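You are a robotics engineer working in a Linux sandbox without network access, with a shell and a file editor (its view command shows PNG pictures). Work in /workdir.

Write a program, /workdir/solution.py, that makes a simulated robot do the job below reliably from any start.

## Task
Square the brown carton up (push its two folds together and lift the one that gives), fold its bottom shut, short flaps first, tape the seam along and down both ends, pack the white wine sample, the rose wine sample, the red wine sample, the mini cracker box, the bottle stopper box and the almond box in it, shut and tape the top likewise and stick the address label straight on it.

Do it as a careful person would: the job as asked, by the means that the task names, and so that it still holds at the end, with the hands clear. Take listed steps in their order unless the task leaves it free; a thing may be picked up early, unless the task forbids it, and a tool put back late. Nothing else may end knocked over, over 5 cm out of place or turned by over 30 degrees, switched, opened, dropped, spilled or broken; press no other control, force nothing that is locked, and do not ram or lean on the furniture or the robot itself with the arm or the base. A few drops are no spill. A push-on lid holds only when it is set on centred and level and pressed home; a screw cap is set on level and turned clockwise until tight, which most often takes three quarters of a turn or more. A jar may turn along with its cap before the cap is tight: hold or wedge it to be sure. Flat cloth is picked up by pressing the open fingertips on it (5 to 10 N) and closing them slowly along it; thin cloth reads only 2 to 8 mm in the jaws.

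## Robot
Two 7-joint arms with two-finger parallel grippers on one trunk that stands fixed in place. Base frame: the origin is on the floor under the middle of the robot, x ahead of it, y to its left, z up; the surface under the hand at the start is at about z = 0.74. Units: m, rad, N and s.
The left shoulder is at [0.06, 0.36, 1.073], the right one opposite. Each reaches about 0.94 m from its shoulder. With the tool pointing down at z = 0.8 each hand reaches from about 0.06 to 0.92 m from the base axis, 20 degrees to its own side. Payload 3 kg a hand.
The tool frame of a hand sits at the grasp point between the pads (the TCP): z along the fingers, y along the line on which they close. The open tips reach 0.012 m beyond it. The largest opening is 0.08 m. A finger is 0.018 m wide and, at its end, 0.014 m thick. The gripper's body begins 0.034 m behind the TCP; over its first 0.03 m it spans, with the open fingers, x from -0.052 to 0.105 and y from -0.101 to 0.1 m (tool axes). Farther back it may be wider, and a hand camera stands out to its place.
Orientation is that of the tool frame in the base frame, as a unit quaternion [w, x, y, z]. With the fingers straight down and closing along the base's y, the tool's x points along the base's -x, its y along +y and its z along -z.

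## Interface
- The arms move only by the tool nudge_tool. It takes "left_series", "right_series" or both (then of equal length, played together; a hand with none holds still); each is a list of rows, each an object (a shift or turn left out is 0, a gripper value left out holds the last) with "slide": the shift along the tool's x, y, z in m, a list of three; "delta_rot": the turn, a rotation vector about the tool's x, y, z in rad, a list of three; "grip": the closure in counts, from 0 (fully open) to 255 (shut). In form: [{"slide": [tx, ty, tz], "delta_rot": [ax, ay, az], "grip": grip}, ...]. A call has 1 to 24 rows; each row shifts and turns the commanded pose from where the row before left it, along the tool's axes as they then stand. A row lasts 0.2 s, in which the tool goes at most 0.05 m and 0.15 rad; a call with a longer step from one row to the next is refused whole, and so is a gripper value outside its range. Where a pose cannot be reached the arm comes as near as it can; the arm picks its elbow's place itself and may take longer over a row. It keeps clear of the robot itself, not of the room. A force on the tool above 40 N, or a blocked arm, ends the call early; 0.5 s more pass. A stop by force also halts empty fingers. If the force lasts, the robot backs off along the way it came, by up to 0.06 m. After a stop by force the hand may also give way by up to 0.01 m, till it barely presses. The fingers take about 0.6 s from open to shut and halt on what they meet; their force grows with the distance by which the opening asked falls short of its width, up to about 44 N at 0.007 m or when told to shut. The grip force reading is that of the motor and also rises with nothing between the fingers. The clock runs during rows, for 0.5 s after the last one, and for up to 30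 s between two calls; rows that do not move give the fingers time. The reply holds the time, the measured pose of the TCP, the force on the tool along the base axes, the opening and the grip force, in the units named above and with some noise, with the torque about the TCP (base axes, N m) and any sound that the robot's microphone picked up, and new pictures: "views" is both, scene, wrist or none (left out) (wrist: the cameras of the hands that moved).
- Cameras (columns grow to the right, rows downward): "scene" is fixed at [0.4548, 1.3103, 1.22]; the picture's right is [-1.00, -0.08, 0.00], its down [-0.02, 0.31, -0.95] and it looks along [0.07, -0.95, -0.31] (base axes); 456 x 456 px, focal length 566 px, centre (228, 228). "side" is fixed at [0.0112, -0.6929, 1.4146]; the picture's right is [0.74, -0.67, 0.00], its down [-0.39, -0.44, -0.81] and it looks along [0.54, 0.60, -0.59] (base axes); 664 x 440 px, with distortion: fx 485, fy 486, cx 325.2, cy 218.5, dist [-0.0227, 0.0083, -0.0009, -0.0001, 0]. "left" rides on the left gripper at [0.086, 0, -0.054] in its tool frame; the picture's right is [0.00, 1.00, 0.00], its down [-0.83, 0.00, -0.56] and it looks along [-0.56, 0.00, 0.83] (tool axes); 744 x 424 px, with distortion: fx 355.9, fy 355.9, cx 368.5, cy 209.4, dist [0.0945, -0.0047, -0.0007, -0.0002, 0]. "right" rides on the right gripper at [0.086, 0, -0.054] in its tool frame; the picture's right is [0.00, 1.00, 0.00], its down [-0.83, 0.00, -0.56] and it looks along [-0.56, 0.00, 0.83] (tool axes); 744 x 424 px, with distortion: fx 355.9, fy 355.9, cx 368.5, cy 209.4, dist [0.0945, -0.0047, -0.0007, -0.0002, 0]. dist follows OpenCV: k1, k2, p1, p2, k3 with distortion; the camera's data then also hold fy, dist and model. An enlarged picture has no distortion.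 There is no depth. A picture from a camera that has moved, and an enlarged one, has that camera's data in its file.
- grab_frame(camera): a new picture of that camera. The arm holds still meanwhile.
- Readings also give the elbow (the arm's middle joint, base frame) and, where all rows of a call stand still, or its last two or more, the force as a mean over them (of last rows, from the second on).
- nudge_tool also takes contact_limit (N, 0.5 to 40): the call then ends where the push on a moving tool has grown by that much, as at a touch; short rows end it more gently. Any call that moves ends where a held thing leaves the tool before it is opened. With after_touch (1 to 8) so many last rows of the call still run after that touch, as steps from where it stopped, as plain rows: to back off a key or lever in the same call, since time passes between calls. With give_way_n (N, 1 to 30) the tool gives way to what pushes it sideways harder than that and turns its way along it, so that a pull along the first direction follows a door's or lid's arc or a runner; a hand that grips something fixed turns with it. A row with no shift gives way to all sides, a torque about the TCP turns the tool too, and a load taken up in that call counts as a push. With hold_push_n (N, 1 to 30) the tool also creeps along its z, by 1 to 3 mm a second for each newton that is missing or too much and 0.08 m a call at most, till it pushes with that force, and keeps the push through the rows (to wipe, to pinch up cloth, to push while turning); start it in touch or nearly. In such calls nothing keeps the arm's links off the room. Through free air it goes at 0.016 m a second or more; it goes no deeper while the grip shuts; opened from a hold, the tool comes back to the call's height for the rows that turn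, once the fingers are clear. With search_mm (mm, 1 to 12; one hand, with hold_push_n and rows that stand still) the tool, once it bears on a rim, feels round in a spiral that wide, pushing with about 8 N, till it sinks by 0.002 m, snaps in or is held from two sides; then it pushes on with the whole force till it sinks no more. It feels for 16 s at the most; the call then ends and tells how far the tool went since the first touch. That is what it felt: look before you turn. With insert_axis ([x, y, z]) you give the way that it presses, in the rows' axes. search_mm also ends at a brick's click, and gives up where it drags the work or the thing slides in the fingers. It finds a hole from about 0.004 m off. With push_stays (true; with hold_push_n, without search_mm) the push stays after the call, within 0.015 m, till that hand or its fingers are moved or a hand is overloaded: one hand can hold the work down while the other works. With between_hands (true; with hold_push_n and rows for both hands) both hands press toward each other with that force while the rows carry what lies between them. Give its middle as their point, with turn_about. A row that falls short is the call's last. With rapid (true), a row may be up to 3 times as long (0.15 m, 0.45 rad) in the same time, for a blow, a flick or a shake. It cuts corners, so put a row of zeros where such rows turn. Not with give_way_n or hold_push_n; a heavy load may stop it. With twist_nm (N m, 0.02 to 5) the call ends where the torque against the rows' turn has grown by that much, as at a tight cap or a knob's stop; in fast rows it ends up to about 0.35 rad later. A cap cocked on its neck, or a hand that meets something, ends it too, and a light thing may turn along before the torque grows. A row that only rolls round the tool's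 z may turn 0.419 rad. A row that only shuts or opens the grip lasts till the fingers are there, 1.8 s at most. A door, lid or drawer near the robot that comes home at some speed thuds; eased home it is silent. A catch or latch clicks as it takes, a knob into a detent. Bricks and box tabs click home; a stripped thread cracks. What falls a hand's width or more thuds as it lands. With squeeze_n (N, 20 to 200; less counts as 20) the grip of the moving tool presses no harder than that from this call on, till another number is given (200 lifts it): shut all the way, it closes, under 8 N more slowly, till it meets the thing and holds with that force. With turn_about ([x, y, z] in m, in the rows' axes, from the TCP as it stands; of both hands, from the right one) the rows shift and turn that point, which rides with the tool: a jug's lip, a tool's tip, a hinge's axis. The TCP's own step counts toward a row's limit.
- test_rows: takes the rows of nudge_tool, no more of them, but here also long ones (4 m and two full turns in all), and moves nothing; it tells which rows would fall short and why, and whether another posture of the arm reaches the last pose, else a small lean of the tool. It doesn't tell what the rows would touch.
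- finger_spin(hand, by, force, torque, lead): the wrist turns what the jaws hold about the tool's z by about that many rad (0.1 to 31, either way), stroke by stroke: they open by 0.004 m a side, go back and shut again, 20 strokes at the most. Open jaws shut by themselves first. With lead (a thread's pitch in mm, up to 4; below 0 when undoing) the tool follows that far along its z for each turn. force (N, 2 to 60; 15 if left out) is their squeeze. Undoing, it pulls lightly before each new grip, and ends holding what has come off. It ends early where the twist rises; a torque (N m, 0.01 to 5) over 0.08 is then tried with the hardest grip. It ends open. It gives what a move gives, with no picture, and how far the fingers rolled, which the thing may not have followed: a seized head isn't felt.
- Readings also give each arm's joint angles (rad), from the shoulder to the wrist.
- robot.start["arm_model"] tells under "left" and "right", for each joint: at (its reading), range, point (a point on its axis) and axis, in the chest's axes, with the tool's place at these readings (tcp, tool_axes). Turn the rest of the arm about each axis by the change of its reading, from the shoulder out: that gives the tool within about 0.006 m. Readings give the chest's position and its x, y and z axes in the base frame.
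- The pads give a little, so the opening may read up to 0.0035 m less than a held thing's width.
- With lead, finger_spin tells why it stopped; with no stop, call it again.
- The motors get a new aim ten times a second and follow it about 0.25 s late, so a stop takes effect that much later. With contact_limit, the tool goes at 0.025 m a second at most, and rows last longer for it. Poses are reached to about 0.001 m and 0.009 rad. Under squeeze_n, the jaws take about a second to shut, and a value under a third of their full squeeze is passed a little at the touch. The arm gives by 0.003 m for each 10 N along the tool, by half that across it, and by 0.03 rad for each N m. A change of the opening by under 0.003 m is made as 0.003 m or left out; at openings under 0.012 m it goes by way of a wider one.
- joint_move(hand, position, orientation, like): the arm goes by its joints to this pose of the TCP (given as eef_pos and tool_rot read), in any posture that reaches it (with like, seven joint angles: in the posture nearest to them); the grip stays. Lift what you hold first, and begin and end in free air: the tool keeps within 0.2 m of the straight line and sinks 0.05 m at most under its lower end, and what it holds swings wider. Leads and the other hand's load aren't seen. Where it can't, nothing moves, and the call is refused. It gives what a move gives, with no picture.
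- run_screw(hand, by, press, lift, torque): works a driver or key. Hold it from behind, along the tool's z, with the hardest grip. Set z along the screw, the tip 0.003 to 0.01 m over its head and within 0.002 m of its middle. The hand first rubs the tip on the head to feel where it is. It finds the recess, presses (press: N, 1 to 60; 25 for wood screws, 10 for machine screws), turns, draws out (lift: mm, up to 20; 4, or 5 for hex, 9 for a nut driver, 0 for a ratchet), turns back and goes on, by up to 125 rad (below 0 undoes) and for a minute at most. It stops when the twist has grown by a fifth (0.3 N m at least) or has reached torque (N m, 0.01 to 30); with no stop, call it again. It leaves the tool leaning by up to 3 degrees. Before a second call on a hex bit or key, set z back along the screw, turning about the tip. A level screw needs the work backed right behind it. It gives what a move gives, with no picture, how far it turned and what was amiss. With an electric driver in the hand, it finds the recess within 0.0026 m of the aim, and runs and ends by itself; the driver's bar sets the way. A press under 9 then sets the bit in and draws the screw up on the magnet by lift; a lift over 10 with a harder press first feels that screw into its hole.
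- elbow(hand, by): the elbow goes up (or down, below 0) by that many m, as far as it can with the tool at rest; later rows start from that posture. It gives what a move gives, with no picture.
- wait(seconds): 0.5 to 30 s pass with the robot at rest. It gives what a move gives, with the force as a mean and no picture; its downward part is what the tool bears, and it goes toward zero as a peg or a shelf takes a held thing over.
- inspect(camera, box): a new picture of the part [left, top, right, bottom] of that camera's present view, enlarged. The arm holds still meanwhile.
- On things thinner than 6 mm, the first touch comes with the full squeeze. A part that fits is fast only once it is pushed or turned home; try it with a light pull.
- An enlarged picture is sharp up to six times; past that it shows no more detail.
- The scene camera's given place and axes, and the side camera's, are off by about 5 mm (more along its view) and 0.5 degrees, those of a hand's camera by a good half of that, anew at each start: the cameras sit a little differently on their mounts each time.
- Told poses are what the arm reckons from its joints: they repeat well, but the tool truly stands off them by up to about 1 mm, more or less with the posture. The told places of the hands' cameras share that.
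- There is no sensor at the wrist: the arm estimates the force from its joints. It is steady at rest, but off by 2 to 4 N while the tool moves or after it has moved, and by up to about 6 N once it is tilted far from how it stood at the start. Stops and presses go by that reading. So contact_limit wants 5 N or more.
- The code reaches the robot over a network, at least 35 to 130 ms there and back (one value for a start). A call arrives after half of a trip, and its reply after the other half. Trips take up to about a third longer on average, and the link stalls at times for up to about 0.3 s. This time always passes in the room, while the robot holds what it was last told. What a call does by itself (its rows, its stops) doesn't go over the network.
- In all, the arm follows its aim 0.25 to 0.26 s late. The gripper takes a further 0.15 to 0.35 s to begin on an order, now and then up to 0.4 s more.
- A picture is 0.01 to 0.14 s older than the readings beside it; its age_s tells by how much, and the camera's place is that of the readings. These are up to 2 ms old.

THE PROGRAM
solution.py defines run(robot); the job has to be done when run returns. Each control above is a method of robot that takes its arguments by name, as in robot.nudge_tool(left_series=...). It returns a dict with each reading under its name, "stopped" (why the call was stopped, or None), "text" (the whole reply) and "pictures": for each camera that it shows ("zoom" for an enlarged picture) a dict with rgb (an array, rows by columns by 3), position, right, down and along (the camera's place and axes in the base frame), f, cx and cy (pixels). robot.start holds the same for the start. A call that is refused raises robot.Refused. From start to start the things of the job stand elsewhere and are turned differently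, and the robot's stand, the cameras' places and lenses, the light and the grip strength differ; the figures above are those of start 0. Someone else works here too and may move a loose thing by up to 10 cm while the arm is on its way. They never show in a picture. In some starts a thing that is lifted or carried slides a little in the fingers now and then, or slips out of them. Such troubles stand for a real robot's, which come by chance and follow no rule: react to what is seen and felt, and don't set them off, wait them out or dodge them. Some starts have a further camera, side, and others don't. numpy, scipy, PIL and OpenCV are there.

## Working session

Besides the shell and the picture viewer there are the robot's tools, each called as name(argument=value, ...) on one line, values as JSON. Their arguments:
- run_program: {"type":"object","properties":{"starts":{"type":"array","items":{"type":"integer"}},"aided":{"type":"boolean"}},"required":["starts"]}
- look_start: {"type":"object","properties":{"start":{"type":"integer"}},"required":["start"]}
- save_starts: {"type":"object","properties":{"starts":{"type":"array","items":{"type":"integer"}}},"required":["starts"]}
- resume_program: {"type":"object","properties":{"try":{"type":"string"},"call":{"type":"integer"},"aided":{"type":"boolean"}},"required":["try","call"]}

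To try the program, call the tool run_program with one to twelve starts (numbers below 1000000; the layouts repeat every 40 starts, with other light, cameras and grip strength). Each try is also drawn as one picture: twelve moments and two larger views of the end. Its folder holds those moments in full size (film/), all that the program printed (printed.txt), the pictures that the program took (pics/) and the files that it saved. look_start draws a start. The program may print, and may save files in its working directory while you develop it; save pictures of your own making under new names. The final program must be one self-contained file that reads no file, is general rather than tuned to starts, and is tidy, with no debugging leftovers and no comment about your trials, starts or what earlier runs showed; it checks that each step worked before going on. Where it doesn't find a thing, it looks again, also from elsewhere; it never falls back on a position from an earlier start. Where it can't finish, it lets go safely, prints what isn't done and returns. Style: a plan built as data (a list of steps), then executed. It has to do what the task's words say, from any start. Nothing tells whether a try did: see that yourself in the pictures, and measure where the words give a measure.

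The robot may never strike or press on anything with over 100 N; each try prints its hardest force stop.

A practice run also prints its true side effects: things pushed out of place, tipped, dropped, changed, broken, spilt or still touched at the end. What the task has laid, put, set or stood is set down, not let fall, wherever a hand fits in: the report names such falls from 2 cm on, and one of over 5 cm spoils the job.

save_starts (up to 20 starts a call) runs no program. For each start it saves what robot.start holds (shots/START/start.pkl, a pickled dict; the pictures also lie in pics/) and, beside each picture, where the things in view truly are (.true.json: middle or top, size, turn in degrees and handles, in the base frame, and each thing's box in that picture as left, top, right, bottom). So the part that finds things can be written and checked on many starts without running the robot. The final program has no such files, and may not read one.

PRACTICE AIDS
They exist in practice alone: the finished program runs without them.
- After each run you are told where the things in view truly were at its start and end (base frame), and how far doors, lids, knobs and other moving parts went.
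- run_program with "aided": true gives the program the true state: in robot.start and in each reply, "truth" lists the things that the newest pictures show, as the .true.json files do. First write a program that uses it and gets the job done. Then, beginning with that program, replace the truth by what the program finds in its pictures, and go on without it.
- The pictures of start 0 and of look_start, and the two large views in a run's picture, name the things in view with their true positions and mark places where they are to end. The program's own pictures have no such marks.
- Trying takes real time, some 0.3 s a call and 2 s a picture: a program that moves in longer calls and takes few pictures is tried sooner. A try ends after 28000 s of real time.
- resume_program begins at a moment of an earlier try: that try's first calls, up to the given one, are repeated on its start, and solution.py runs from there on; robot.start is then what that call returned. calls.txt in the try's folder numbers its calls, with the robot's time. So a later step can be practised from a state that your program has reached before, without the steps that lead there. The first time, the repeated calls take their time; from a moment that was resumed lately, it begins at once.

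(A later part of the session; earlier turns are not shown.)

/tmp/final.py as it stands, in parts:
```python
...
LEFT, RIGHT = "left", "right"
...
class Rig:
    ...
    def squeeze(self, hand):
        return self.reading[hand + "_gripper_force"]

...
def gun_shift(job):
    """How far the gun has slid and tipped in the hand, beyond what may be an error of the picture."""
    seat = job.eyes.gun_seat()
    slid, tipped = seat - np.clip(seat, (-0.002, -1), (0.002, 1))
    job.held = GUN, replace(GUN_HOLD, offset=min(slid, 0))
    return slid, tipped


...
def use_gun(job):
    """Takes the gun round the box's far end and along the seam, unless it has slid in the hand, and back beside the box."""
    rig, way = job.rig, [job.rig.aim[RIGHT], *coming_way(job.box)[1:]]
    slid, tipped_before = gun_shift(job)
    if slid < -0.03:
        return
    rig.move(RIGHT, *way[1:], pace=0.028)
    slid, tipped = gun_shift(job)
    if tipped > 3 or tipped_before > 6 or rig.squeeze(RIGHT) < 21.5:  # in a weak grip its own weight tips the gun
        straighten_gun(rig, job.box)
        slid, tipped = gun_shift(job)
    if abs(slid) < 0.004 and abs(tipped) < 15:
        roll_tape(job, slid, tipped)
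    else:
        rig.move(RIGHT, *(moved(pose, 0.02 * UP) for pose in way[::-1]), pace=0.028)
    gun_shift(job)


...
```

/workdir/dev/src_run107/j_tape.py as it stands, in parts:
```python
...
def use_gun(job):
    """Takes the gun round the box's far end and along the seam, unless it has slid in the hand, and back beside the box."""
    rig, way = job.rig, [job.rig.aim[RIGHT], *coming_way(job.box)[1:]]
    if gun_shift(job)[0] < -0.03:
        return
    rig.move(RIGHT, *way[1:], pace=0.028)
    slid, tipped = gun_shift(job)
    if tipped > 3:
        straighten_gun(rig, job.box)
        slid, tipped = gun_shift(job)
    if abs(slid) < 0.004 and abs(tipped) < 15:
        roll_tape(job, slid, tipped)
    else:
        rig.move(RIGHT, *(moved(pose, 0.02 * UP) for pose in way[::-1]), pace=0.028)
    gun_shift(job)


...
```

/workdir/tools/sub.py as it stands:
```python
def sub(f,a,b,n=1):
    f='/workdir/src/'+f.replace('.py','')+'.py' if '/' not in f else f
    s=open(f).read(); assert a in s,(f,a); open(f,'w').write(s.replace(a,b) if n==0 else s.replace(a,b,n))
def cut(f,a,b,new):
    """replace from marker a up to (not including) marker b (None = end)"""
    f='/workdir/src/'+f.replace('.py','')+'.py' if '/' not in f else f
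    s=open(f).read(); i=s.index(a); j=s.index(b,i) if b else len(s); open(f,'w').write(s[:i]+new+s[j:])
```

```bash
cd /workdir && python3 - <<'E'
exec(open('tools/sub.py').read())
sub('j_tape',"""    slid, tipped_before = gun_shift(job)
    if slid < -0.03:
        return
""","""    if gun_shift(job)[0] < -0.03:
        return
""")
sub('j_tape',"if tipped > 3 or tipped_before > 6 or rig.squeeze(RIGHT) < 21.5:","if tipped > 3 or rig.squeeze(RIGHT) < 23:")
E
python3 tools/final.py /tmp/final.py; sed -n 1,420p /tmp/final.py
```

```text
undefined []
unused []
unused in peel_label {'above'}
unused in swung {'comfort'}
2373 lines; 49 over 120; longest 142
"""Square up a flat carton, tape its bottom, pack six things, tape its top and label it."""
import math
import re
from contextlib import suppress
from dataclasses import dataclass, field, replace
from functools import cache, partial
from itertools import product

import cv2
import numpy as np
from scipy.ndimage import correlate1d, minimum_filter1d
from scipy.optimize import least_squares
from scipy.spatial.transform import Rotation

LEFT, RIGHT = "left", "right"
HANDS = (LEFT, RIGHT)
OTHER = {LEFT: RIGHT, RIGHT: LEFT}
SIDE = {LEFT: 1.0, RIGHT: -1.0}
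AHEAD, ACROSS, UP = np.eye(3)
SHOULDER = {hand: np.array([0.06, 0.36 * SIDE[hand], 0]) for hand in HANDS}
TABLE = 0.74


class Trouble(Exception):
    """A step did not do what it should."""


class Unseen(Trouble):
    """A thing was not found from anywhere."""


# ---------------------------------------------------------------- geometry
# Angles are in degrees unless a name says otherwise. A pose is (position, rotation matrix).

def vec(*values):
    return np.array(values, float)


def unit(v):
    return v / (np.linalg.norm(v, axis=-1, keepdims=True) + 1e-12)


def sin(degrees):
    return math.sin(math.radians(degrees))


def cos(degrees):
    return math.cos(math.radians(degrees))


def heading(degrees):
    return vec(cos(degrees), sin(degrees), 0)


def bearing(v):
    return math.degrees(math.atan2(v[1], v[0]))


def wrap(degrees, period=360):
    return (degrees + period / 2) % period - period / 2


def at_height(p, z):
    return vec(p[0], p[1], z)


def turn(axis, degrees):
    return Rotation.from_rotvec(unit(axis) * math.radians(degrees)).as_matrix()


def from_rotvec(v):
    return Rotation.from_rotvec(v).as_matrix()


def to_rotvec(matrix):
    return Rotation.from_matrix(matrix).as_rotvec()


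def aimed(fingers, camera):
    """The tool's rotation with the fingers along one direction and the camera toward another."""
    z = unit(fingers)
    x = unit(camera - z * (camera @ z))
    return np.column_stack([x, np.cross(z, x), z])


def leaning(toward, degrees, camera):
    """The tool pointing down, its wrist leaning toward a level direction."""
    return aimed(-UP * cos(degrees) - toward * sin(degrees), camera)


def moved(pose, shift):
    return pose[0] + shift, pose[1]


def between(a, b, share):
    return a[0] + (b[0] - a[0]) * share, a[1] @ from_rotvec(to_rotvec(a[1].T @ b[1]) * share)


def apart(a, b):
    """The distance (m) and the angle (rad) between two poses."""
    return np.linalg.norm(a[0] - b[0]), np.linalg.norm(to_rotvec(a[1].T @ b[1]))


def span(first, last, step):
    """Values after the first up to the last, at most a step apart."""
    return np.linspace(first, last, max(1, math.ceil(abs(last - first) / step - 1e-9)) + 1)[1:]


def in_steps(poses, pace, swing):
    """The poses after the first on a way, at most a pace (m) and a swing (rad) apart."""
    return [between(a, b, share) for a, b in zip(poses, poses[1:]) for distance, angle in [apart(a, b)]
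            for share in span(0, 1, 1 / max(1, distance / pace, angle / swing))]


def wrist(pose):
    return pose[0] - 0.207 * pose[1][:, 2]


def stretch(hand, p):
    """How far a point lies from a shoulder, seen from above."""
    return math.dist(p[:2], SHOULDER[hand][:2])


def grid(*lines):
    """All combinations of some lists of values, one in each row."""
    return np.stack(np.meshgrid(*lines), -1).reshape(-1, len(lines)).astype(float)


# ---------------------------------------------------------------- arm kinematics

class Arm:
    """The kinematics of one arm, worked out for many postures at once."""

    def __init__(self, start, hand):
        model = start["arm_model"][hand]
        origin, axes = np.array(start["chest position"]), np.array(start["chest axes"]).T
        self.side = SIDE[hand]
        self.zero = np.array(model["at"])
        self.low, self.high = np.array(model["range"]).T
        self.low[3] = 0.55  # the elbow is never quite stretched
        self.points = np.array(model["point"]) @ axes.T + origin
        self.axes = np.array([unit(axes @ axis) for axis in model["axis"]])
        self.tcp = axes @ model["tcp"] + origin
        self.tool = axes @ np.array(model["tool_axes"]).T
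        self.cross = np.array([np.cross(axis, -np.eye(3)) for axis in self.axes])
        low = vec(-1.6, -1.2, -1.8, 0.6, -2.4, 0.2, self.low[6])
        high = vec(1.6, 1.4, 1.8, 2.8, 2.4, 2.6, self.high[6])
        self.seeds = np.random.default_rng(0).uniform(low, high, (120, 7))

    def chain(self, q):
        """The tool's positions and rotations, and each joint's point and axis."""
        rotation, offset = np.tile(np.eye(3), (len(q), 1, 1)), np.zeros((len(q), 3))
        points, axes = [], []
        for i, k in enumerate(self.cross):
            point = rotation @ self.points[i] + offset
            points.append(point)
            axes.append(rotation @ self.axes[i])
            angle = (q[:, i] - self.zero[i])[:, None, None]
            rotation = rotation @ (np.eye(3) + np.sin(angle) * k + (1 - np.cos(angle)) * (k @ k))
            offset = point - rotation @ self.points[i]
        return rotation @ self.tcp + offset, rotation @ self.tool, np.stack(points, 1), np.stack(axes, 1)

    def play(self, q):
        return np.minimum(q - self.low, self.high - q)

    def solve(self, q, pose, rounds):
        """Postures near q that reach the pose, easing off the joint limits, and what each misses it by."""
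        for _ in range(rounds):
            p, rotation, points, axes = self.chain(q)
            error = np.hstack([pose[0] - p, 0.3 * to_rotvec(pose[1] @ rotation.transpose(0, 2, 1))])
            jacobian = np.concatenate([np.cross(axes, p[:, None] - points), 0.3 * axes], 2)
            damping = 1e-4 + 0.3 * (error ** 2).sum(1)
            square = jacobian.transpose(0, 2, 1) @ jacobian + damping[:, None, None] * np.eye(6)
            ease = 0.2 * np.sign(self.low + self.high - 2 * q) * np.maximum(0, 0.4 - self.play(q))
            rest = error - np.einsum("nji,nj->ni", jacobian, ease)
            step = ease + (jacobian @ np.linalg.solve(square, rest[..., None]))[..., 0]
            q = np.clip(q + step, self.low, self.high)
        return q, np.linalg.norm(error, axis=1)

    def balls(self, q):
        """The middles of balls that fill the forearm from the elbow on, the wrist's housing and the hand."""
        p, rotation, points, axes = self.chain(q)
        forearm = [points[:, 3] + (points[:, 5] - points[:, 3]) * share for share in np.linspace(0, 1, 6)]
        hand = [p - rotation[:, :, 2] * back for back in (0.24, 0.17, 0.1)]
        return np.stack(forearm + [forearm[-1] - 0.085 * self.side * axes[:, 5]] + hand, 1)

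    def comfort(self, q, miss, others, beside):
        """Above zero for postures with play at the joints that keep off the table, the other arm and points beside the wrist."""
        balls = self.balls(q)[:, :7]
        x, y, z = balls[:, 0].T
        lacking = [1.05 - z, 0.16 - self.side * y, -0.12 - x, 0.27 - np.hypot(x, y), TABLE + 0.125 - balls[..., 2].min(1)]
        cramped = (4, 3, 3, 3, 6) @ np.maximum(lacking, 0)
        for part, points, gap in ((balls[:, :6], others, 0.19), (balls[:, 5:], beside, 0.06)):
            if points is not None:
                cramped += 6 * np.maximum(0, gap - np.linalg.norm(part[:, :, None] - points, axis=3).min((1, 2)))
        return np.minimum(self.play(q).min(1), 0.45) - cramped - 100 * np.maximum(0, miss - 0.001)

    def plan(self, way, now=None, others=None, beside=None):
        """The best posture in which to begin a way of poses, and its least comfort along the way."""
        q, miss = self.solve(self.seeds if now is None else np.vstack([now, self.seeds]), way[0], 30)
        score = self.comfort(q, miss, others, beside)
        kept = np.argsort(-score)[:40]
        first, q, score = q[kept], q[kept], score[kept]
        for pose in in_steps(way, 0.08, 0.3):
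            q, miss = self.solve(q, pose, 5)
            score = np.minimum(score, self.comfort(q, miss, others, beside))
        effort = 0.02 * np.abs(first[:, [0, 2, 4]]).sum(1)
        if now is not None:
            effort += 0.01 * np.abs(first - now).sum(1)
        best = np.argmax(score - effort)
        return first[best], score[best]


# ---------------------------------------------------------------- moving the robot

TIP = 0.012
OPEN = 0.08
FREE = 1.06
REST = {hand: (vec(0.42, 0.46 * SIDE[hand], 1.14), aimed(-UP, -AHEAD)) for hand in HANDS}


def rising(hand, pose, z):
    """Two poses that lead up to a height: straight up, and then a little nearer if the arm is far out."""
    nearer = unit(at_height(SHOULDER[hand] - pose[0], 0)) * np.interp(stretch(hand, pose[0]), [0.7, 0.78], [0, 0.05])
    return [moved(pose, 0.56 * (z - pose[0][2]) * UP), moved(pose, (z - pose[0][2]) * UP + nearer)]


class Rig:
    """The robot's controls, with poses in the base frame."""

    def __init__(self, robot):
        self.robot = robot
        self.reading = robot.start
        self.arms = {hand: Arm(robot.start, hand) for hand in HANDS}
        self.aim = {hand: self.pose(hand) for hand in HANDS}

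    def pose(self, hand):
        w, x, y, z = self.reading[hand + "_tool_rot"]
        return np.array(self.reading[hand + "_eef_pos"]), Rotation.from_quat([x, y, z, w]).as_matrix()

    def heard(self, sound):
        return bool(re.search(rf"heard:.*\b{sound}\b", self.reading["text"]))

    def width(self, hand):
        return self.reading[hand + "_grip_width"]

    def squeeze(self, hand):
        return self.reading[hand + "_gripper_force"]

    def holds(self, hand):
        return self.squeeze(hand) > 0.9 and self.width(hand) > 0.012

    def joints(self, hand):
        return np.array(self.reading[hand + "_joint angles"])

    def call(self, control, **arguments):
        self.reading = getattr(self.robot, control)(**arguments)
        if self.reading["stopped"]:
            self.aim = {hand: self.pose(hand) for hand in HANDS}
        return self.reading["stopped"]

    def wait(self, seconds):
        self.call("wait", seconds=seconds)

    def grip(self, openings, squeeze=None):
        """Opens or shuts hands, given as {hand: opening}; a squeeze holds until the next one is given."""
        rows = {hand + "_series": [{"grip": round(255 * (1 - opening / OPEN))}] for hand, opening in openings.items()}
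        self.call("nudge_tool", **rows, **({"squeeze_n": squeeze} if squeeze else {}))

    def stations(self, ways, pace, swing):
        """The ways cut into rows, each a {hand: pose}."""
        rows, here = [], {hand: self.aim[hand] for hand in ways}
        for poses in zip(*ways.values()):
            there = dict(zip(ways, poses))
            steps = [apart(here[hand], there[hand]) for hand in ways]
            count = max(1, *(max(distance / pace, angle / swing) for distance, angle in steps))
            rows += [{hand: between(here[hand], there[hand], share) for hand in ways}
                     for share in span(0, 1, 1 / count)]
            here = there
        return rows

    def follow(self, ways, pace=0.045, swing=0.14, gently=False, pressing=False, touch=None, **options):
        """Takes the hands along {hand: poses} together. With touch (N), tells whether they met something."""
        if touch:
            options["contact_limit"] = touch
        rows = self.stations(ways, pace, swing)
        size = 20 if gently else 24
        for first in range(0, len(rows), size):
            part = rows[first:first + size]
            if gently:
                part = self.eased(part)
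            series = {hand + "_series": self.series(hand, [row[hand] for row in part]) for hand in ways}
            stopped = self.call("nudge_tool", **series, **options)
            if stopped and touch and "as much as was asked" in stopped:
                return True
            if stopped:
                raise Trouble(stopped)
            for hand in ways:
                distance, angle = apart(self.pose(hand), self.aim[hand])
                short = (distance > 0.016 or angle > 0.07 + 0.04 * pressing) and "hold_push_n" not in options
                if short or not (pressing or touch):
                    self.aim[hand] = self.pose(hand)
                if short:
                    raise Trouble(f"the {hand} hand fell short by {distance:.3f} m and {angle:.2f} rad")
        return False

    def eased(self, rows):
        """The rows with the first and the last cut up, for a soft start and stop."""
        def part(a, b, share):
            return {hand: between(a[hand], b[hand], share) for hand in b}

        if len(rows) == 1:
            rows = [part(self.aim, rows[0], 0.5), rows[0]]
        return ([part(self.aim, rows[0], share) for share in (0.15, 0.5)] + rows[:-1]
                + [part(rows[-2], rows[-1], share) for share in (0.5, 0.85)] + rows[-1:])

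    def series(self, hand, poses):
        rows = []
        for p, rotation in poses:
            p0, rotation0 = self.aim[hand]
            rows.append({"slide": (rotation0.T @ (p - p0)).tolist(),
                         "delta_rot": to_rotvec(rotation0.T @ rotation).tolist()})
            self.aim[hand] = p, rotation
        return rows

    def move(self, hand, *poses, **options):
        return self.follow({hand: poses}, **options)

    def shift(self, hand, *shifts, **options):
        """Moves a hand by one shift after another."""
        return self.move(hand, *(moved(self.aim[hand], shift) for shift in np.cumsum(shifts, 0)), **options)

    def rise(self, hand, z):
        """Lifts a hand to a height, if it is lower."""
        if self.aim[hand][0][2] < z - 0.005:
            self.move(hand, *rising(hand, self.aim[hand], z))

    def swing(self, hand, *way, beside=None):
        """Goes through free air by the joints to the first pose of a way, in a posture that suits all of it."""
        if not self.swung(hand, way, beside):
            self.swung(hand, [REST[hand]], None)
            if not self.swung(hand, way, beside):
                self.move(hand, way[0])

    def swung(self, hand, way, beside):
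        other = self.arms[OTHER[hand]].balls(self.joints(OTHER[hand])[None])[0]
        posture, comfort = self.arms[hand].plan(way, self.joints(hand), other, beside)
        x, y, z, w = Rotation.from_matrix(way[0][1]).as_quat().tolist()
        try:
            stopped = self.call("joint_move", hand=hand, position=way[0][0].tolist(), orientation=[w, x, y, z],
                                like=posture.tolist())
        except self.robot.Refused:
            return False
        self.aim[hand] = self.pose(hand)
        if stopped:
            raise Trouble(stopped)
        return True

    def rest(self, *hands):
        for hand in hands:
            if sum(apart(self.aim[hand], REST[hand])) > 0.03:
                self.rise(hand, FREE)
                self.swing(hand, REST[hand])

    def comfort(self, hand, way):
        return self.arms[hand].plan(way)[1]


# ---------------------------------------------------------------- the things of the job

@dataclass(frozen=True, eq=False)
class Shape:
    """A thing as it lies: its paint, the faces that bear it, and blocks (least and most corner) that it fills.

    It is looked for at the yaws, and taken as found if its outline matches so well.
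    A hand takes it at the grip, across the width that it has there, or drags it by pressing on the top.
    If it stands on its edge, its underside faces left (1) or right (-1).
    """
    paint: tuple
    faces: np.ndarray
    blocks: tuple
    yaws: range = range(0, 180, 10)
    match: float = 0.4
    grip: np.ndarray = None
    width: float = 0.0
    top: np.ndarray = None
    underside: int = 0

    @property
    def size(self):
        return np.ptp(np.reshape(self.blocks, (-1, 3)), axis=0)


@dataclass
class Place:
    """Where a thing is: its middle and the bearing of its length."""
    middle: np.ndarray
    yaw: float
    shape: Shape = None

    @property
    def along(self):
        return heading(self.yaw)

    @property
    def across(self):
        return heading(self.yaw + 90)

    @property
    def axes(self):
        return np.column_stack([self.along, self.across, UP])

    def at(self, along=0.0, across=0.0, up=0.0):
        return self.middle + self.axes @ (along, across, up)

    def outer(self, points):
        """Points given in the thing's own axes, in the base frame."""
        return points @ self.axes.T + self.middle

    def inner(self, points):
```

```bash
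cd /workdir && sed -n 420,1010p /tmp/final.py
```

```text
    def inner(self, points):
        return (points - self.middle) @ self.axes


def block_faces(least, most):
    """The top and the sides of a block."""
    (x0, y0, z0), (x1, y1, z1) = least, most
    foot, top = (np.array([(x0, y0, z), (x1, y0, z), (x1, y1, z), (x0, y1, z)]) for z in (z0, z1))
    sides = np.stack([foot, np.roll(foot, 1, 0), np.roll(top, 1, 0), top], 1)
    return np.concatenate([[top], sides]) if z1 > z0 else top[None]


def disc_faces(middle, radius):
    return np.array([[middle + radius * heading(a + b) for b in (0, 20, 180, 200)] for a in range(0, 180, 20)])


def lying(paint, *size):
    """The shapes of a small box: on its broad side, on its narrow side and on its end."""
    def shape(length, width, height):
        block = (-length / 2, -width / 2, 0.001), (length / 2, width / 2, height)
        return Shape(paint, block_faces(*block), (block,), grip=(height - 0.003) * UP, width=width, top=height * UP)

    a, b, c = size
    return [shape(*sides) for sides in dict.fromkeys([(a, b, c), (a, c, b), (b, c, a)])]


def fallen_gun(roll, pitch):
    """The tape gun after a fall: rolled about its length, its nose raised. Upturned, its plate hides most of the tape."""
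    rotation, underside, half = turn(ACROSS, -pitch) @ turn(AHEAD, roll), round(sin(roll)), 0.024 * UP
    cuts = [[SPOOL + 0.0535 * heading(90 + side * angle) + z * half for side, z in ((1, 1), (-1, 1), (-1, -1), (1, -1))]
            for angle in np.linspace(8, 172 if underside else 76, 8)]
    spool = np.array([[a[i - 1], a[i], b[i], b[i - 1]] for a, b in zip(cuts, cuts[1:]) for i in range(4)] + cuts[::7])
    bends = [ROLLER + ROLLER_RADIUS * heading(angle) for angle in (-130, -50, 30)] + [SPOOL + 0.0535 * heading(30)]
    strip = np.array([[a + half, b + half, b - half, a - half] for a, b in zip(bends, bends[1:])])
    handle, nose = block_faces(HANDLE[0], (-0.04, *HANDLE[1][1:])), block_faces(*GUN_BLOCKS[2])
    plate = block_faces((-0.04, -0.036, 0), (0.09, 0.022, 0.003))
    lift = -(spool @ rotation[2]).min() * UP
    handle, spool, strip, nose, plate, grip, hub = (points @ rotation.T + lift for points in
                                                    (handle, spool, strip, nose, plate, HANDLE_END, at_height(SPOOL, 0.018)))
    blocks = tuple((tuple(part.min((0, 1))), tuple(part.max((0, 1)))) for part in (handle, spool, nose, plate))
    return Shape((RED, ORANGE), np.concatenate([handle, spool] + [strip] * abs(underside)), blocks, range(0, 360, 5), 0.42,
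                 grip, 0.024, at_height(hub, spool[..., 2].max() + 0.003), underside)


LENGTH, WIDTH, DEPTH, FLAP = 0.241, 0.172, 0.101, 0.086
CORNER = LENGTH / 2 + 0.002
BOTTOM_UP, UPRIGHT = TABLE + DEPTH + FLAP, TABLE + DEPTH + 0.002
GRIP, HANDLE_END, PLATE_EDGE = vec(-0.036, -0.018, 0.043), vec(-0.135, -0.018, 0.027), vec(-0.036, 0.008, 0.002)
SPOOL, ROLLER, ROLLER_RADIUS = vec(0.036, 0.009, 0.029), vec(0.141, -0.0505, 0.029), 0.012
HANDLE = (-0.152, -0.0285, 0.015), (-0.023, -0.0075, 0.042)
GUN_BLOCKS = HANDLE, ((-0.018, -0.045, 0), (0.09, 0.063, 0.058)), ((0.09, -0.063, 0), (0.154, -0.007, 0.056))
IN_HAND = np.diag([-1.0, 1.0, -1.0])

# A colour is the range of each tone, measured from the table's own. A paint is one colour or several.
ANY = (-9, 9)
CARD = (-1.2, 0.7), (0.11, 0.36), (0.19, 0.52)
DIM_CARD = ANY, (0.03, 0.45), (0.1, 0.8)
PAPER = (0.22, 9), (-0.08, 0.15), (-0.05, 0.25)
CREAM = (0.05, 9), (-0.04, 0.2), (0.03, 0.3)
BLACK = (-9, -0.4), (-0.12, 0.17), (-0.07, 0.5)
GOLD = ANY, (-0.05, 0.16), (0.15, 0.7)
RED = ANY, (0.5, 9), (-0.05, 0.35)
AMBER = ANY, (0.19, 0.7), (0.13, 9)
ORANGE = ANY, (0.3, 0.7), (0.45, 9)
GLARE = (0.42, 9), (-0.08, 0.15), (-0.07, 0.25)

GUN, FRAIL = "tape gun", "mini cracker box"
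FLAT_GUN = Shape(RED, np.concatenate([block_faces(*HANDLE), disc_faces(SPOOL + 0.025 * UP, 0.036)]), GUN_BLOCKS,
                 range(0, 360, 5), 0.7, GRIP, 0.022, vec(0.02, 0, 0.056))
UPTURNED_GUN = fallen_gun(180, 0)
GUNS_ON_EDGE = [fallen_gun(90, 6.5), *(fallen_gun(-90, pitch) for pitch in range(-39, 60, 12))]
BAR = (-0.052, -0.012, 0.02), (0.052, 0.012, 0.044)
TUMBLED_GUN = Shape(RED, block_faces(*BAR), (BAR,), match=0.1, top=0.04 * UP)  # any other way: only the handle tells of it
TABLE_TOP = (-0.4, -0.68, 0), (0.4, 0.68, 0)
BLANK = (-0.2035, -0.1368, 0.009), (0.2035, 0.1368, 0.009)
SHAPES = {
    "table": [Shape(((-0.55, 0.5), (-0.05, 0.05), (-0.06, 0.06)), block_faces(*TABLE_TOP), (TABLE_TOP,), range(-30, 31, 3))],
    "carton": [Shape(CARD, block_faces(*BLANK), (((-0.205, -0.137, 0), (0.205, 0.137, 0.013)),), range(0, 180, 4))],
    GUN: [FLAT_GUN, UPTURNED_GUN, *GUNS_ON_EDGE, TUMBLED_GUN],
    "leaflet": [Shape((CREAM, CARD),
                      np.array([[(x, -0.21, 0), (x, 0.21, 0), (0.092, 0.21, 0.195), (0.092, -0.21, 0.195)] for x in (0, 0.185)]),
                      tuple(((0.47 * z, -0.212, 0), (0.195, 0.212, z + 0.025)) for z in np.arange(0, 0.25, 0.04)),
                      range(-40, 41, 4))],
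    "label": [Shape(PAPER, block_faces((-0.0575, -0.0385, 0.075), (0.0575, 0.0385, 0.075)),
                    (((-0.034, -0.06, 0), (0.086, 0.06, 0.075)), ((-0.057, -0.038, 0.07), (0, 0.038, 0.075))),
                    range(-80, 81, 10))],
    FRAIL: lying((ANY, (0, 0.33), (0.55, 9)), 0.085, 0.042, 0.034),
    "white wine sample": lying((ANY, (-9, -0.13), (0.05, 9)), 0.1, 0.036, 0.036),
    "red wine sample": lying(((-9, 0), (0.4, 9), (-0.25, 0.1)), 0.1, 0.036, 0.036),
    "rose wine sample": lying(((-0.35, 9), (0.2, 0.55), (-0.17, 0.08)), 0.1, 0.036, 0.036),
    "almond box": lying((ANY, (-9, -0.04), (-9, -0.1)), 0.068, 0.042, 0.03),
    "bottle stopper box": lying((BLACK, GOLD, GLARE), 0.072, 0.032, 0.032),
}


def box_at(middle, yaw, hinges):
    """The standing box. Its middle is at the height of the upper flaps' hinges; its block leaves it a little play."""
    return Place(at_height(middle, hinges), yaw, Shape(CARD, None, (((-0.133, -0.098, -0.19), (0.133, 0.098, 0.095)),)))


@dataclass(frozen=True)
class Item:
    """A thing to pack: where along the box and how high the hand lets go, and the gap that is then cleared beside it."""
    name: str
    along: float
    height: float
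    gap: tuple = ()


ITEMS = [
    Item("white wine sample", 0.0245, 0.796, (-0.046, 0.062)),
    Item("rose wine sample", -0.0255, 0.785, (-0.056, 0.052)),
    Item("red wine sample", 0.0245, 0.796, (-0.066, 0.042)),
    Item(FRAIL, -0.0255, 0.787, (-0.038, 0.038)),
    Item("bottle stopper box", 0.002, 0.781),
    Item("almond box", 0.0, 0.795),
]
MOVABLE = [GUN] + [item.name for item in ITEMS]


# ---------------------------------------------------------------- room
# What moves is filled with balls, each a row of x, y, z and radius.

HAND_BALLS = np.array(
    [(0, y, z, 0.023) for y in np.linspace(-0.082, 0.082, 9) for z in (-0.057, -0.09)]
    + [(0.0845, 0, -0.054, 0.02), (0.05, 0, -0.085, 0.015), (-0.036, 0, -0.052, 0.018), (0, -0.065, -0.118, 0.025)]
    + [(0, 0, z, 0.046) for z in (-0.13, -0.17, -0.21, -0.25)])


def finger_balls(opening):
    return np.array([(0, side * (opening / 2 + out), z, 0.009) for side in (1, -1)
                     for out, z in ((0.007, 0.003), (0.009, -0.01), (0.013, -0.022), (0.017, -0.034))])


def carried(balls, *poses):
    """Balls given in the tool's axes, at each of the tool's poses."""
    return np.vstack([np.column_stack([balls[:, :3] @ rotation.T + p, balls[:, 3]]) for p, rotation in poses])


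def hand_balls(opening, *poses):
    return carried(np.vstack([HAND_BALLS, finger_balls(opening)]), *poses)


@cache
def block_balls(least, most, step=0.025):
    """Points that fill a block."""
    return grid(*(np.append(first, span(first, last, step)) for first, last in zip(least, most)), 0)


def place_balls(place):
    return carried(np.vstack([block_balls(*block) for block in place.shape.blocks]), (place.middle, place.axes))


@dataclass
class Stage:
    """What a part of the job takes: ways of the hands, each as (hand, opening, poses), and balls for what they move."""
    ways: list
    loads: list = ()

    def balls(self):
        return np.vstack([*self.loads, *(hand_balls(opening, *poses) for _, opening, poses in self.ways)])

    def comfort(self, rig, needed=0.0):
        """The least comfort of the arms, or the first that is less than needed."""
        least = np.inf
        for hand, _, poses in self.ways:
            least = min(least, rig.comfort(hand, poses))
            if least < needed:
                break
        return least


def room(balls, places):
    """The least gap between balls and things, 0.05 at most, and below zero where they cut into each other."""
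    gap = 0.05
    for place in places:
        near = balls[np.hypot(balls[:, 0] - place.middle[0], balls[:, 1] - place.middle[1]) < place.shape.size.max() + 0.06]
        points = place.inner(near[:, :3])
        for least, most in place.shape.blocks:
            x, y, z = np.maximum(least - points, points - most).T
            outside = np.sqrt(np.maximum(x, 0) ** 2 + np.maximum(y, 0) ** 2 + np.maximum(z, 0) ** 2)
            gap = (outside + np.minimum(np.maximum(np.maximum(x, y), z), 0) - near[:, 3]).min(initial=gap)
    return gap


def behind(points, place, eye):
    """Which points a thing of one block hides from an eye."""
    ends = [(corner - place.inner(eye)) / ((points - eye) @ place.axes + 1e-12) for corner in place.shape.blocks[0]]
    return np.minimum(*ends).max(-1) < np.maximum(*ends).min(-1, initial=1)


def covered(points, place, margin):
    """Which points lie over or under a thing, or within a margin of that."""
    flat = place.inner(points)[..., :2]
    return np.any([np.maximum(least[:2] - flat, flat - most[:2]).max(-1) < margin
                   for least, most in place.shape.blocks], 0)


# ---------------------------------------------------------------- pictures
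# A thing is known by its paint and its faces, which are flat and have four corners each.

def tones(rgb):
    """Lightness, red against green and green against blue, all as logarithms."""
    r, g, b = np.moveaxis(np.log(rgb.astype(np.float32) + 12), -1, 0)
    return np.stack([(r + g + b) / 3, r - g, g - b], -1)


def likeness(colours, paint):
    """From 0 to 1, how well tones lie in the ranges of any of a paint's colours."""
    depths = [(np.minimum(colours - least, most - colours) / np.float32([0.4, 0.06, 0.06])).min(-1)
              for least, most in np.float32(paint).reshape(-1, 3, 2).transpose(0, 2, 1)]
    return np.clip(np.max(depths, 0) + 0.5, 0, 1)


def sampled(image, pixels):
    """An image's values at a table of pixels, zero outside of it."""
    return cv2.remap(image, pixels.astype(np.float32), None, cv2.INTER_LINEAR)


@dataclass
class Camera:
    """What is learnt of a hand's camera: how it is shifted and turned on its mount, and the table's tones in it."""
    error: np.ndarray = field(default_factory=lambda: np.zeros(6))
    table: np.ndarray = field(default_factory=lambda: np.zeros(3, np.float32))


class View:
    """A picture from a hand's camera. Its screens are the places of things that hide what lies behind them."""

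    def __init__(self, camera, picture):
        self.camera, self.picture = camera, picture
        self.tones = tones(cv2.GaussianBlur(picture["rgb"], (0, 0), 0.7))
        self.clear = np.ones(self.tones.shape[:2], np.float32)
        self.screens = []
        self.told = np.column_stack([picture[axis] for axis in ("right", "down", "along")])

    @property
    def position(self):
        return self.picture["position"] + self.told @ self.camera.error[:3]

    @property
    def axes(self):
        return self.told @ cv2.Rodrigues(self.camera.error[3:])[0]

    def pixels(self, points):
        local = (points - self.position) @ self.axes
        x, y = np.moveaxis(np.clip(local[..., :2] / np.maximum(local[..., 2:], 1e-3), -2, 2), -1, 0)
        k1, k2, p1, p2, k3 = self.picture.get("dist", np.zeros(5))
        square = np.minimum(x * x + y * y, 2)
        lens = 1 + square * (k1 + square * (k2 + square * k3))
        u = x * lens + 2 * p1 * x * y + p2 * (square + 2 * x * x)
        v = y * lens + 2 * p2 * x * y + p1 * (square + 2 * y * y)
        f = self.picture["f"]
        return np.stack([self.picture["cx"] + f * u, self.picture["cy"] + self.picture.get("fy", f) * v], -1)

    def colours(self, points):
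        """The tones, less the table's, at a table of points, and how clearly each is seen."""
        pixels = self.pixels(points)
        clear = sampled(self.clear, pixels)
        for place in self.screens:
            clear *= ~behind(points, place, self.position)
        return sampled(self.tones, pixels) - self.camera.table, clear

    def hide(self, balls):
        """Marks what balls cover as not to be looked at."""
        middles, radii = balls[:, :3], balls[:, 3]
        depths = (middles - self.position) @ self.axes[:, 2]
        ranges = np.linalg.norm(middles - self.position, axis=1)
        for pixel, depth, reach, radius in zip(self.pixels(middles), depths, ranges, radii):
            if depth > 0.45 * reach > radius / 2:
                size = self.picture["f"] * (radius + 0.005) * reach / depth ** 2
                cv2.circle(self.clear, np.round(pixel).astype(int).tolist(), round(size), 0, -1)

    def planes(self, faces):
        """For each edge of the faces, the normal of the plane through it and the camera."""
        corners = faces - self.position
        return unit(np.cross(corners, np.roll(corners, -1, 1))).reshape(-1, 3)

    def outline(self, faces):
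        """Points on the faces' common outline: their edges, their places from the camera, and the way outward."""
        corners, planes = faces - self.position, self.planes(faces)
        first, second = corners.reshape(-1, 3), np.roll(corners, -1, 1).reshape(-1, 3)
        counts = np.clip(np.linalg.norm(unit(second) - unit(first), axis=1) / 0.012, 1, 20).astype(int)
        edges = np.repeat(np.arange(len(counts)), counts)
        shares = np.concatenate([(np.arange(count) + 0.5) / count for count in counts])
        points = first[edges] + (second - first)[edges] * shares[:, None]
        outward = planes * -np.sign((planes * np.repeat(corners.mean(1), 4, 0)).sum(1, keepdims=True))
        beside = (unit(points) + 0.001 * outward[edges]) @ outward.T
        free = ~(beside.reshape(len(points), -1, 4) < 0).all(2).any(1)
        return edges[free], points[free], outward[edges[free]]

    def shows(self, faces, index, paint):
        """Which points of one face, where it forms the outline, have its paint within and any other colour without."""
        edges, points, outward = self.outline(faces)
        (outer, inner), clear = self.colours(self.position + unit(points) + 0.008 * np.array([outward, -outward]))
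        shown = (np.linalg.norm(outer - inner, axis=1) > 0.08) & (likeness(inner, paint) > 0.3)
        return shown[(clear.min(0) == 1) & (edges // 4 == index)]

    def borders(self, faces, paint, reach):
        """Where paint ends near the faces' outline: edges, rays in the camera's axes, and how sharply (0 to 1)."""
< truncated lines 301-308 >
...) * contrast * np.exp(-0.5 * (offsets / reach) ** 2) * (minimum_filter1d(clear, 9) == 1)
        rows, best = np.arange(len(score)), score[:, 1:-1].argmax(1) + 1
        before, peak, after = (score[rows, best + i] for i in (-1, 0, 1))
        nudge = np.clip((after - before) / (4 * peak - 2 * before - 2 * after + 1e-9), -0.5, 0.5)
        found = points + outward * (offsets[rows, best] + 0.002 * ranges[:, 0] * nudge)[:, None]
        sharpness = np.clip(drop[rows, best] * 2, 0, 1) * np.clip(peak / 0.03, 0, 1)
        seen = minimum_filter1d(clear, 13)[:, offsets.shape[1] // 2] == 1
        return edges[seen], found[seen] @ self.axes, sharpness[seen]


@dataclass
class Guess:
    """A thing's faces as they depend on some values, and how far off the values may be.

    After a fit, "seen" counts the points of its outline in the pictures, and "match" is the share that lie on borders.
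    """
    paint: tuple
    faces: object
    values: np.ndarray
    spread: np.ndarray
    seen: int = 0
    match: float = 0.0


def fit(views, guesses, reaches=(0.012, 0.006, 0.003), cameras=()):
    """Moves the guesses, and any cameras on their mounts, till the outlines lie on the borders in the views."""
    slots = [(guess, "values") for guess in guesses] + [(camera, "error") for camera in cameras]
    first = [getattr(*slot) for slot in slots]
    spread = np.concatenate([guess.spread for guess in guesses] + [np.repeat([0.003, 0.005], 3)] * len(cameras))
    cuts = np.cumsum([len(values) for values in first])[:-1]

    def gaps(guess, borders):
        faces = guess.faces(guess.values)
        return np.concatenate([(view.planes(faces)[edges] @ view.axes * rays).sum(1)
                               for view, (edges, rays, _) in zip(views, borders)])

    def misfit(steps, reach):
        for slot, values, change in zip(slots, first, np.split(steps * spread, cuts)):
            setattr(*slot, values + change)
        off = np.concatenate(list(map(gaps, guesses, found))) / (reach / 3)
        return np.append(np.sign(off) * np.sqrt(np.concatenate(weights) * np.log1p(off ** 2)), steps)

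    steps = np.zeros(len(spread))
    for reach in reaches:
        found = [[view.borders(guess.faces(guess.values), guess.paint, reach) for view in views] for guess in guesses]
        weights = [np.concatenate([sharpness for _, _, sharpness in borders]) for borders in found]
        steps = least_squares(misfit, steps, args=(reach,), ftol=1e-3, max_nfev=8).x
        misfit(steps, reach)
    for guess, borders, weight in zip(guesses, found, weights):
        guess.seen = len(weight)
        guess.match = weight @ (np.abs(gaps(guess, borders)) < reaches[-1]) / max(guess.seen, 1)


class Chart:
    """A level grid over the table, with how much the views show a paint, or something else, at each point."""

    def __init__(self, views, paint, level, cell):
        x, y = np.meshgrid(np.arange(0.1, 1.4, cell), np.arange(-0.95, 0.95, cell))
        self.cell, self.points = cell, np.stack([x, y, np.full_like(x, level)], -1)
        seen = [view.colours(self.points) for view in views]
        count = sum(clear for _, clear in seen)
        self.painted = sum(likeness(colours, paint) * clear for colours, clear in seen) / (count + 0.1)
        self.bare = (count + 0.05) / (count + 0.1) - self.painted

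    def search(self, faces, yaws):
        """Score, middle and yaw at which the faces, seen from above, best cover the paint and leave none around."""
        half = math.ceil(np.linalg.norm(faces[..., :2], axis=2).max() / self.cell) + 6
        best = -np.inf, None, None
        for yaw in yaws:
            inside = np.zeros((2 * half + 1, 2 * half + 1), np.float32)
            for face in (faces @ turn(UP, yaw).T)[..., :2] / self.cell + half:
                cv2.fillConvexPoly(inside, np.round(face).astype(np.int32), 1)
            around = cv2.dilate(inside, cv2.getStructuringElement(cv2.MORPH_ELLIPSE, (11, 11))) - inside
            score = sum(cv2.filter2D(layer, -1, part / part.sum(), borderType=cv2.BORDER_CONSTANT)
                        for layer, part in ((self.painted, inside), (self.bare, around))) - 1
            if score.max() > best[0]:
                best = score.max(), at_height(self.points.reshape(-1, 3)[score.argmax()], TABLE), yaw
        return best


# ---------------------------------------------------------------- finding things

# Two rounds of places (x, y, z, yaw, tilt) from which the left hand looks; the right hand mirrors them.
VANTAGES = ([(0.56, 0.2, 1.15, 25, 8), (0.66, 0.42, 1.14, -35, 12), (0.5, 0.58, 1.13, 45, 12), (0.6, 0.33, 1.17, 85, 12)],
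            [(0.5, 0.25, 1.22, 0, 15), (0.62, 0.5, 1.1, -60, 5), (0.52, 0.52, 1.2, 20, 20), (0.58, 0.25, 1.12, 60, 20)])


def guess_at(place):
    def faces(values):
        return Place(vec(*values[:2], TABLE), values[2]).outer(place.shape.faces)

    return Guess(place.shape.paint, faces, vec(*place.middle[:2], place.yaw), vec(0.03, 0.03, 10))


def unmoved(view, last, place):
    """Whether a thing was found about where and as it last lay, and the newest view alone bears that out."""
    guess = guess_at(place)
    fit([view], [guess], (0.004,))
    return place.shape is last.shape and math.dist(last.middle, place.middle) < 0.015 and guess.match > 0.4


def tube_faces(values):
    """The lying carton, from the middle and bearing of its upper wall and the angle at which its short walls stand."""
    x, y, yaw, angle = values
    back, top = -0.17 * cos(angle), 0.17 * sin(angle) + 0.004
    ring = np.array([(-0.122, 0, top), (0.122, 0, top), (back + 0.122, 0, 0), (back - 0.122, 0, 0)])
    rims = [corners + 0.136 * side * ACROSS for corners, side in ((ring, 1), (ring, -1), (np.roll(ring, 1, 0), -1), (np.roll(ring, 1, 0), 1))]
    return Place(vec(x, y, TABLE), yaw).outer(np.stack(rims, 1))


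def box_faces(hinges, values):
    """The standing box, from its middle, bearing and skew and the folds of its far, left, near and right flaps."""
    x, y, yaw, skew, *folds = values
    along, across = heading(yaw) * (LENGTH / 2 + 0.002), heading(yaw + 90 + skew) * (WIDTH / 2 + 0.002)
    foot = vec(x, y, TABLE) + [along - across, along + across, across - along, -along - across]
    faces = [foot]
    for a, b, fold, lower in zip(foot, np.roll(foot, -1, 0), folds, (0.004, 0, 0.004, 0)):
        hinge = (hinges - TABLE - lower) * UP
        tip = hinge + FLAP * (UP * cos(fold) + heading(bearing(b - a) + 90) * sin(fold))
        faces += [[a, b, b + hinge, a + hinge], [a + hinge, b + hinge, b + tip, a + tip]]
    return np.array(faces)


def far_hand(box):
    """The hand that has the shorter way to the box's far end."""
    return LEFT if box.at(0.2)[1] > -0.01 else RIGHT


def watch_pose(hand, box):
    """A hand beside and above the box, its camera looking at it."""
    outward = SIDE[hand] * box.across
    return at_height(box.middle + 0.27 * outward, 1.12), leaning(outward, 15, outward)


def slit_darkness(views, blank):
    """How much darker than the card the two slits are that a flat carton shows beside its middle."""
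    lines = blank.outer(np.array([[(x, y, 0.012) for y in (-0.12, -0.1, -0.08, -0.06, 0.06, 0.08, 0.1, 0.12)]
                                  for x in np.arange(-0.045, -0.025, 0.001)]))
    seen = [view.colours(lines) for view in views]
    return sum(np.ptp(colours[..., 0], axis=0) @ (clear.min(0) == 1) for colours, clear in seen)


class Eyes:
    """The hands' cameras, and the places where they last saw each thing."""

    def __init__(self, rig):
        self.rig = rig
        self.cameras = {hand: Camera() for hand in HANDS}
        self.vantages = list(VANTAGES)
        self.places = {}

    def view(self, hand):
        rig, other = self.rig, OTHER[hand]
        reply = rig.robot.grab_frame(camera=hand)
        view = View(self.cameras[hand], reply["pictures"][hand])
        arm = rig.arms[other].balls(rig.joints(other)[None])[0, :7]
        view.hide(np.vstack([carried(finger_balls(rig.width(hand)), rig.pose(hand)),
                             hand_balls(rig.width(other), rig.pose(other)), np.insert(arm, 3, 0.07, 1)]))
        return view

    def survey(self):
        """Views of the whole table from both hands, from other places than the last time."""
        rig, views = self.rig, []
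        self.vantages.reverse()
        rig.rest(*HANDS)
        rig.grip({LEFT: OPEN, RIGHT: OPEN})
        for x, y, z, yaw, tilt in self.vantages[0]:
            ways = {hand: heading(SIDE[hand] * yaw) for hand in HANDS}
            rig.follow({hand: [(vec(x, SIDE[hand] * y, z), leaning(way, tilt, -way))] for hand, way in ways.items()})
            views += map(self.view, HANDS)
        rig.follow({hand: [REST[hand]] for hand in HANDS})
        return views

    def views_round(self, point):
        """Views of a point of the table from four sides."""
        rig, hand, views = self.rig, min(HANDS, key=lambda hand: stretch(hand, point)), []

        def pose(side):
            way = heading(bearing(point - SHOULDER[hand]) - side * SIDE[hand])
            out = at_height(point - 0.1 * way - SHOULDER[hand], 0)
            p = SHOULDER[hand] + unit(out) * np.clip(np.linalg.norm(out), 0.38, 0.66)
            return at_height(p, 1.13), leaning(way, 12, -way)

        poses = list(map(pose, (-85, 0, 90, 175)))
        rig.rest(OTHER[hand])
        rig.rise(hand, FREE)
        rig.grip({hand: OPEN})
        rig.swing(hand, *poses)
        for stop in poses:
            rig.move(hand, stop)
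            views.append(self.view(hand))
        return views

    def others(self, *names):
        """The places of the things on the table, but for the named ones."""
        return [place for name, place in self.places.items() if name not in ("table", *names)]

    def find(self, views, name, shapes, near=None, despite=()):
        """The place of a thing that has one of the shapes, or None; near is a point within 0.15 m of it.

        It is not looked for where other things were last seen, except those that it is looked for despite.
        """
        others, place, best = self.others(name, *despite), None, 0.0
        for view in views:
            view.screens = [other for other in others if other.middle[2] > TABLE]
        for shape in shapes:
            if best > 1.35 or (shape is TUMBLED_GUN and (place or "carton" in despite)):
                break
            cell = max(0.004, shape.size.max() / 80)
            chart = Chart(views, shape.paint, TABLE + shape.faces[..., 2].mean() * (name != "leaflet"), cell)
            if "table" in self.places:
                chart.painted *= covered(chart.points, self.places["table"], 0.005)
            if near is not None:
                chart.painted *= np.linalg.norm((chart.points - near)[..., :2], axis=2) < 0.15 + shape.size.max() / 2
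            for other in others:
                if other.middle[2] == TABLE:
                    chart.painted *= ~covered(chart.points, other, 0.015 if other.shape.size[2] > 0.05 else 0.004)
            score, middle, yaw = chart.search(shape.faces, shape.yaws)
            guess = guess_at(Place(middle, yaw, shape))
            fit(views, [guess], (3 * cell, 1.5 * cell, cell))
            if score > 0.15 and guess.match > shape.match and score + guess.match > max(best, 0.5):
                best, place = score + guess.match + 0.03, Place(vec(*guess.values[:2], TABLE), guess.values[2], shape)
        if name == "carton" and place:
            return max(place, Place(place.middle, place.yaw - 180, place.shape), key=lambda p: slit_darkness(views, p))
        return place

    def learn(self, views):
        """Finds all things, and from them the table's tones and the cameras' true places. Tells what is missing."""
        middle = block_balls((0.45, -0.55, TABLE), (0.9, 0.55, TABLE), 0.015)[None, :, :3]
        for camera in self.cameras.values():
            seen = np.vstack([colours[clear == 1] for colours, clear in
                              (view.colours(middle) for view in views if view.camera is camera)])
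            camera.table += np.median(seen[np.abs(seen - np.median(seen, 0))[:, 1:].max(1) < 0.08], 0)
        self.places = {}
        for name, shapes in SHAPES.items():
            if place := self.find(views, name, shapes[:1]):
                self.places[name] = place
        guesses = list(map(guess_at, self.places.values()))
        fit(views, guesses, (0.008, 0.004, 0.003), self.cameras.values())
        for place, guess in zip(self.places.values(), guesses):
            place.middle, place.yaw = vec(*guess.values[:2], TABLE), wrap(guess.values[2])
        return [name for name in SHAPES if name not in self.places]

    def locate(self, name, *views):
        """Finds a thing anew: in some views, or else from all round its last place, or else anywhere on the table."""
        shapes, last, despite = SHAPES[name], self.places.get(name), ["leaflet"] * (name == GUN)
        place = views and self.find(views, name, shapes, last.middle)
        if last and not (place and (name not in MOVABLE or unmoved(views[-1], last, place))):
            views = self.views_round(last.middle)
            place = self.find(views, name, shapes, despite=despite)
        for more in ([], ["carton", *MOVABLE]):
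            if not place:
                views = [*views, *self.survey()]
                place = self.find(views, name, shapes, despite=despite + more)
        if not place:
            raise Unseen(f"the {name} is not to be seen")
        if name == GUN and last and math.dist(place.middle, last.middle) > 0.12:  # from afar, it is hard to tell how it lies
            place = self.find(self.views_round(place.middle), name, shapes, despite=despite) or place
        self.places[name] = place
        return place

    def come_to_watch(self, box, *hands):
        for hand in hands:
            if sum(apart(self.rig.aim[hand], watch_pose(hand, box))) > 0.15:
                self.rig.swing(hand, watch_pose(hand, box))

    def watch(self, box, *hands):
        self.come_to_watch(box, *hands)
        return list(map(self.view, hands))

    def carton(self, views, faces, starts, spread):
        """The best fit of the opened carton from some sets of values, looking farther afield while it is poor."""
        shifts = sorted(grid(*[np.linspace(-0.1, 0.1, 7)] * 2), key=np.linalg.norm)
        best = Guess(CARD, faces, None, None)
        for shift in shifts:
            for values in starts:
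                guess = Guess(CARD, faces, np.append(values[:2] + shift, values[2:]), spread)
                fit(views, [guess], (0.02, 0.012, 0.006, 0.004))
                best = max(best, guess, key=lambda one: one.match * (one.seen > 30))
            if best.match > 0.75:
                break
        if best.match < 0.5:
            raise Trouble("the carton is not as it should be")
        return best.values
```

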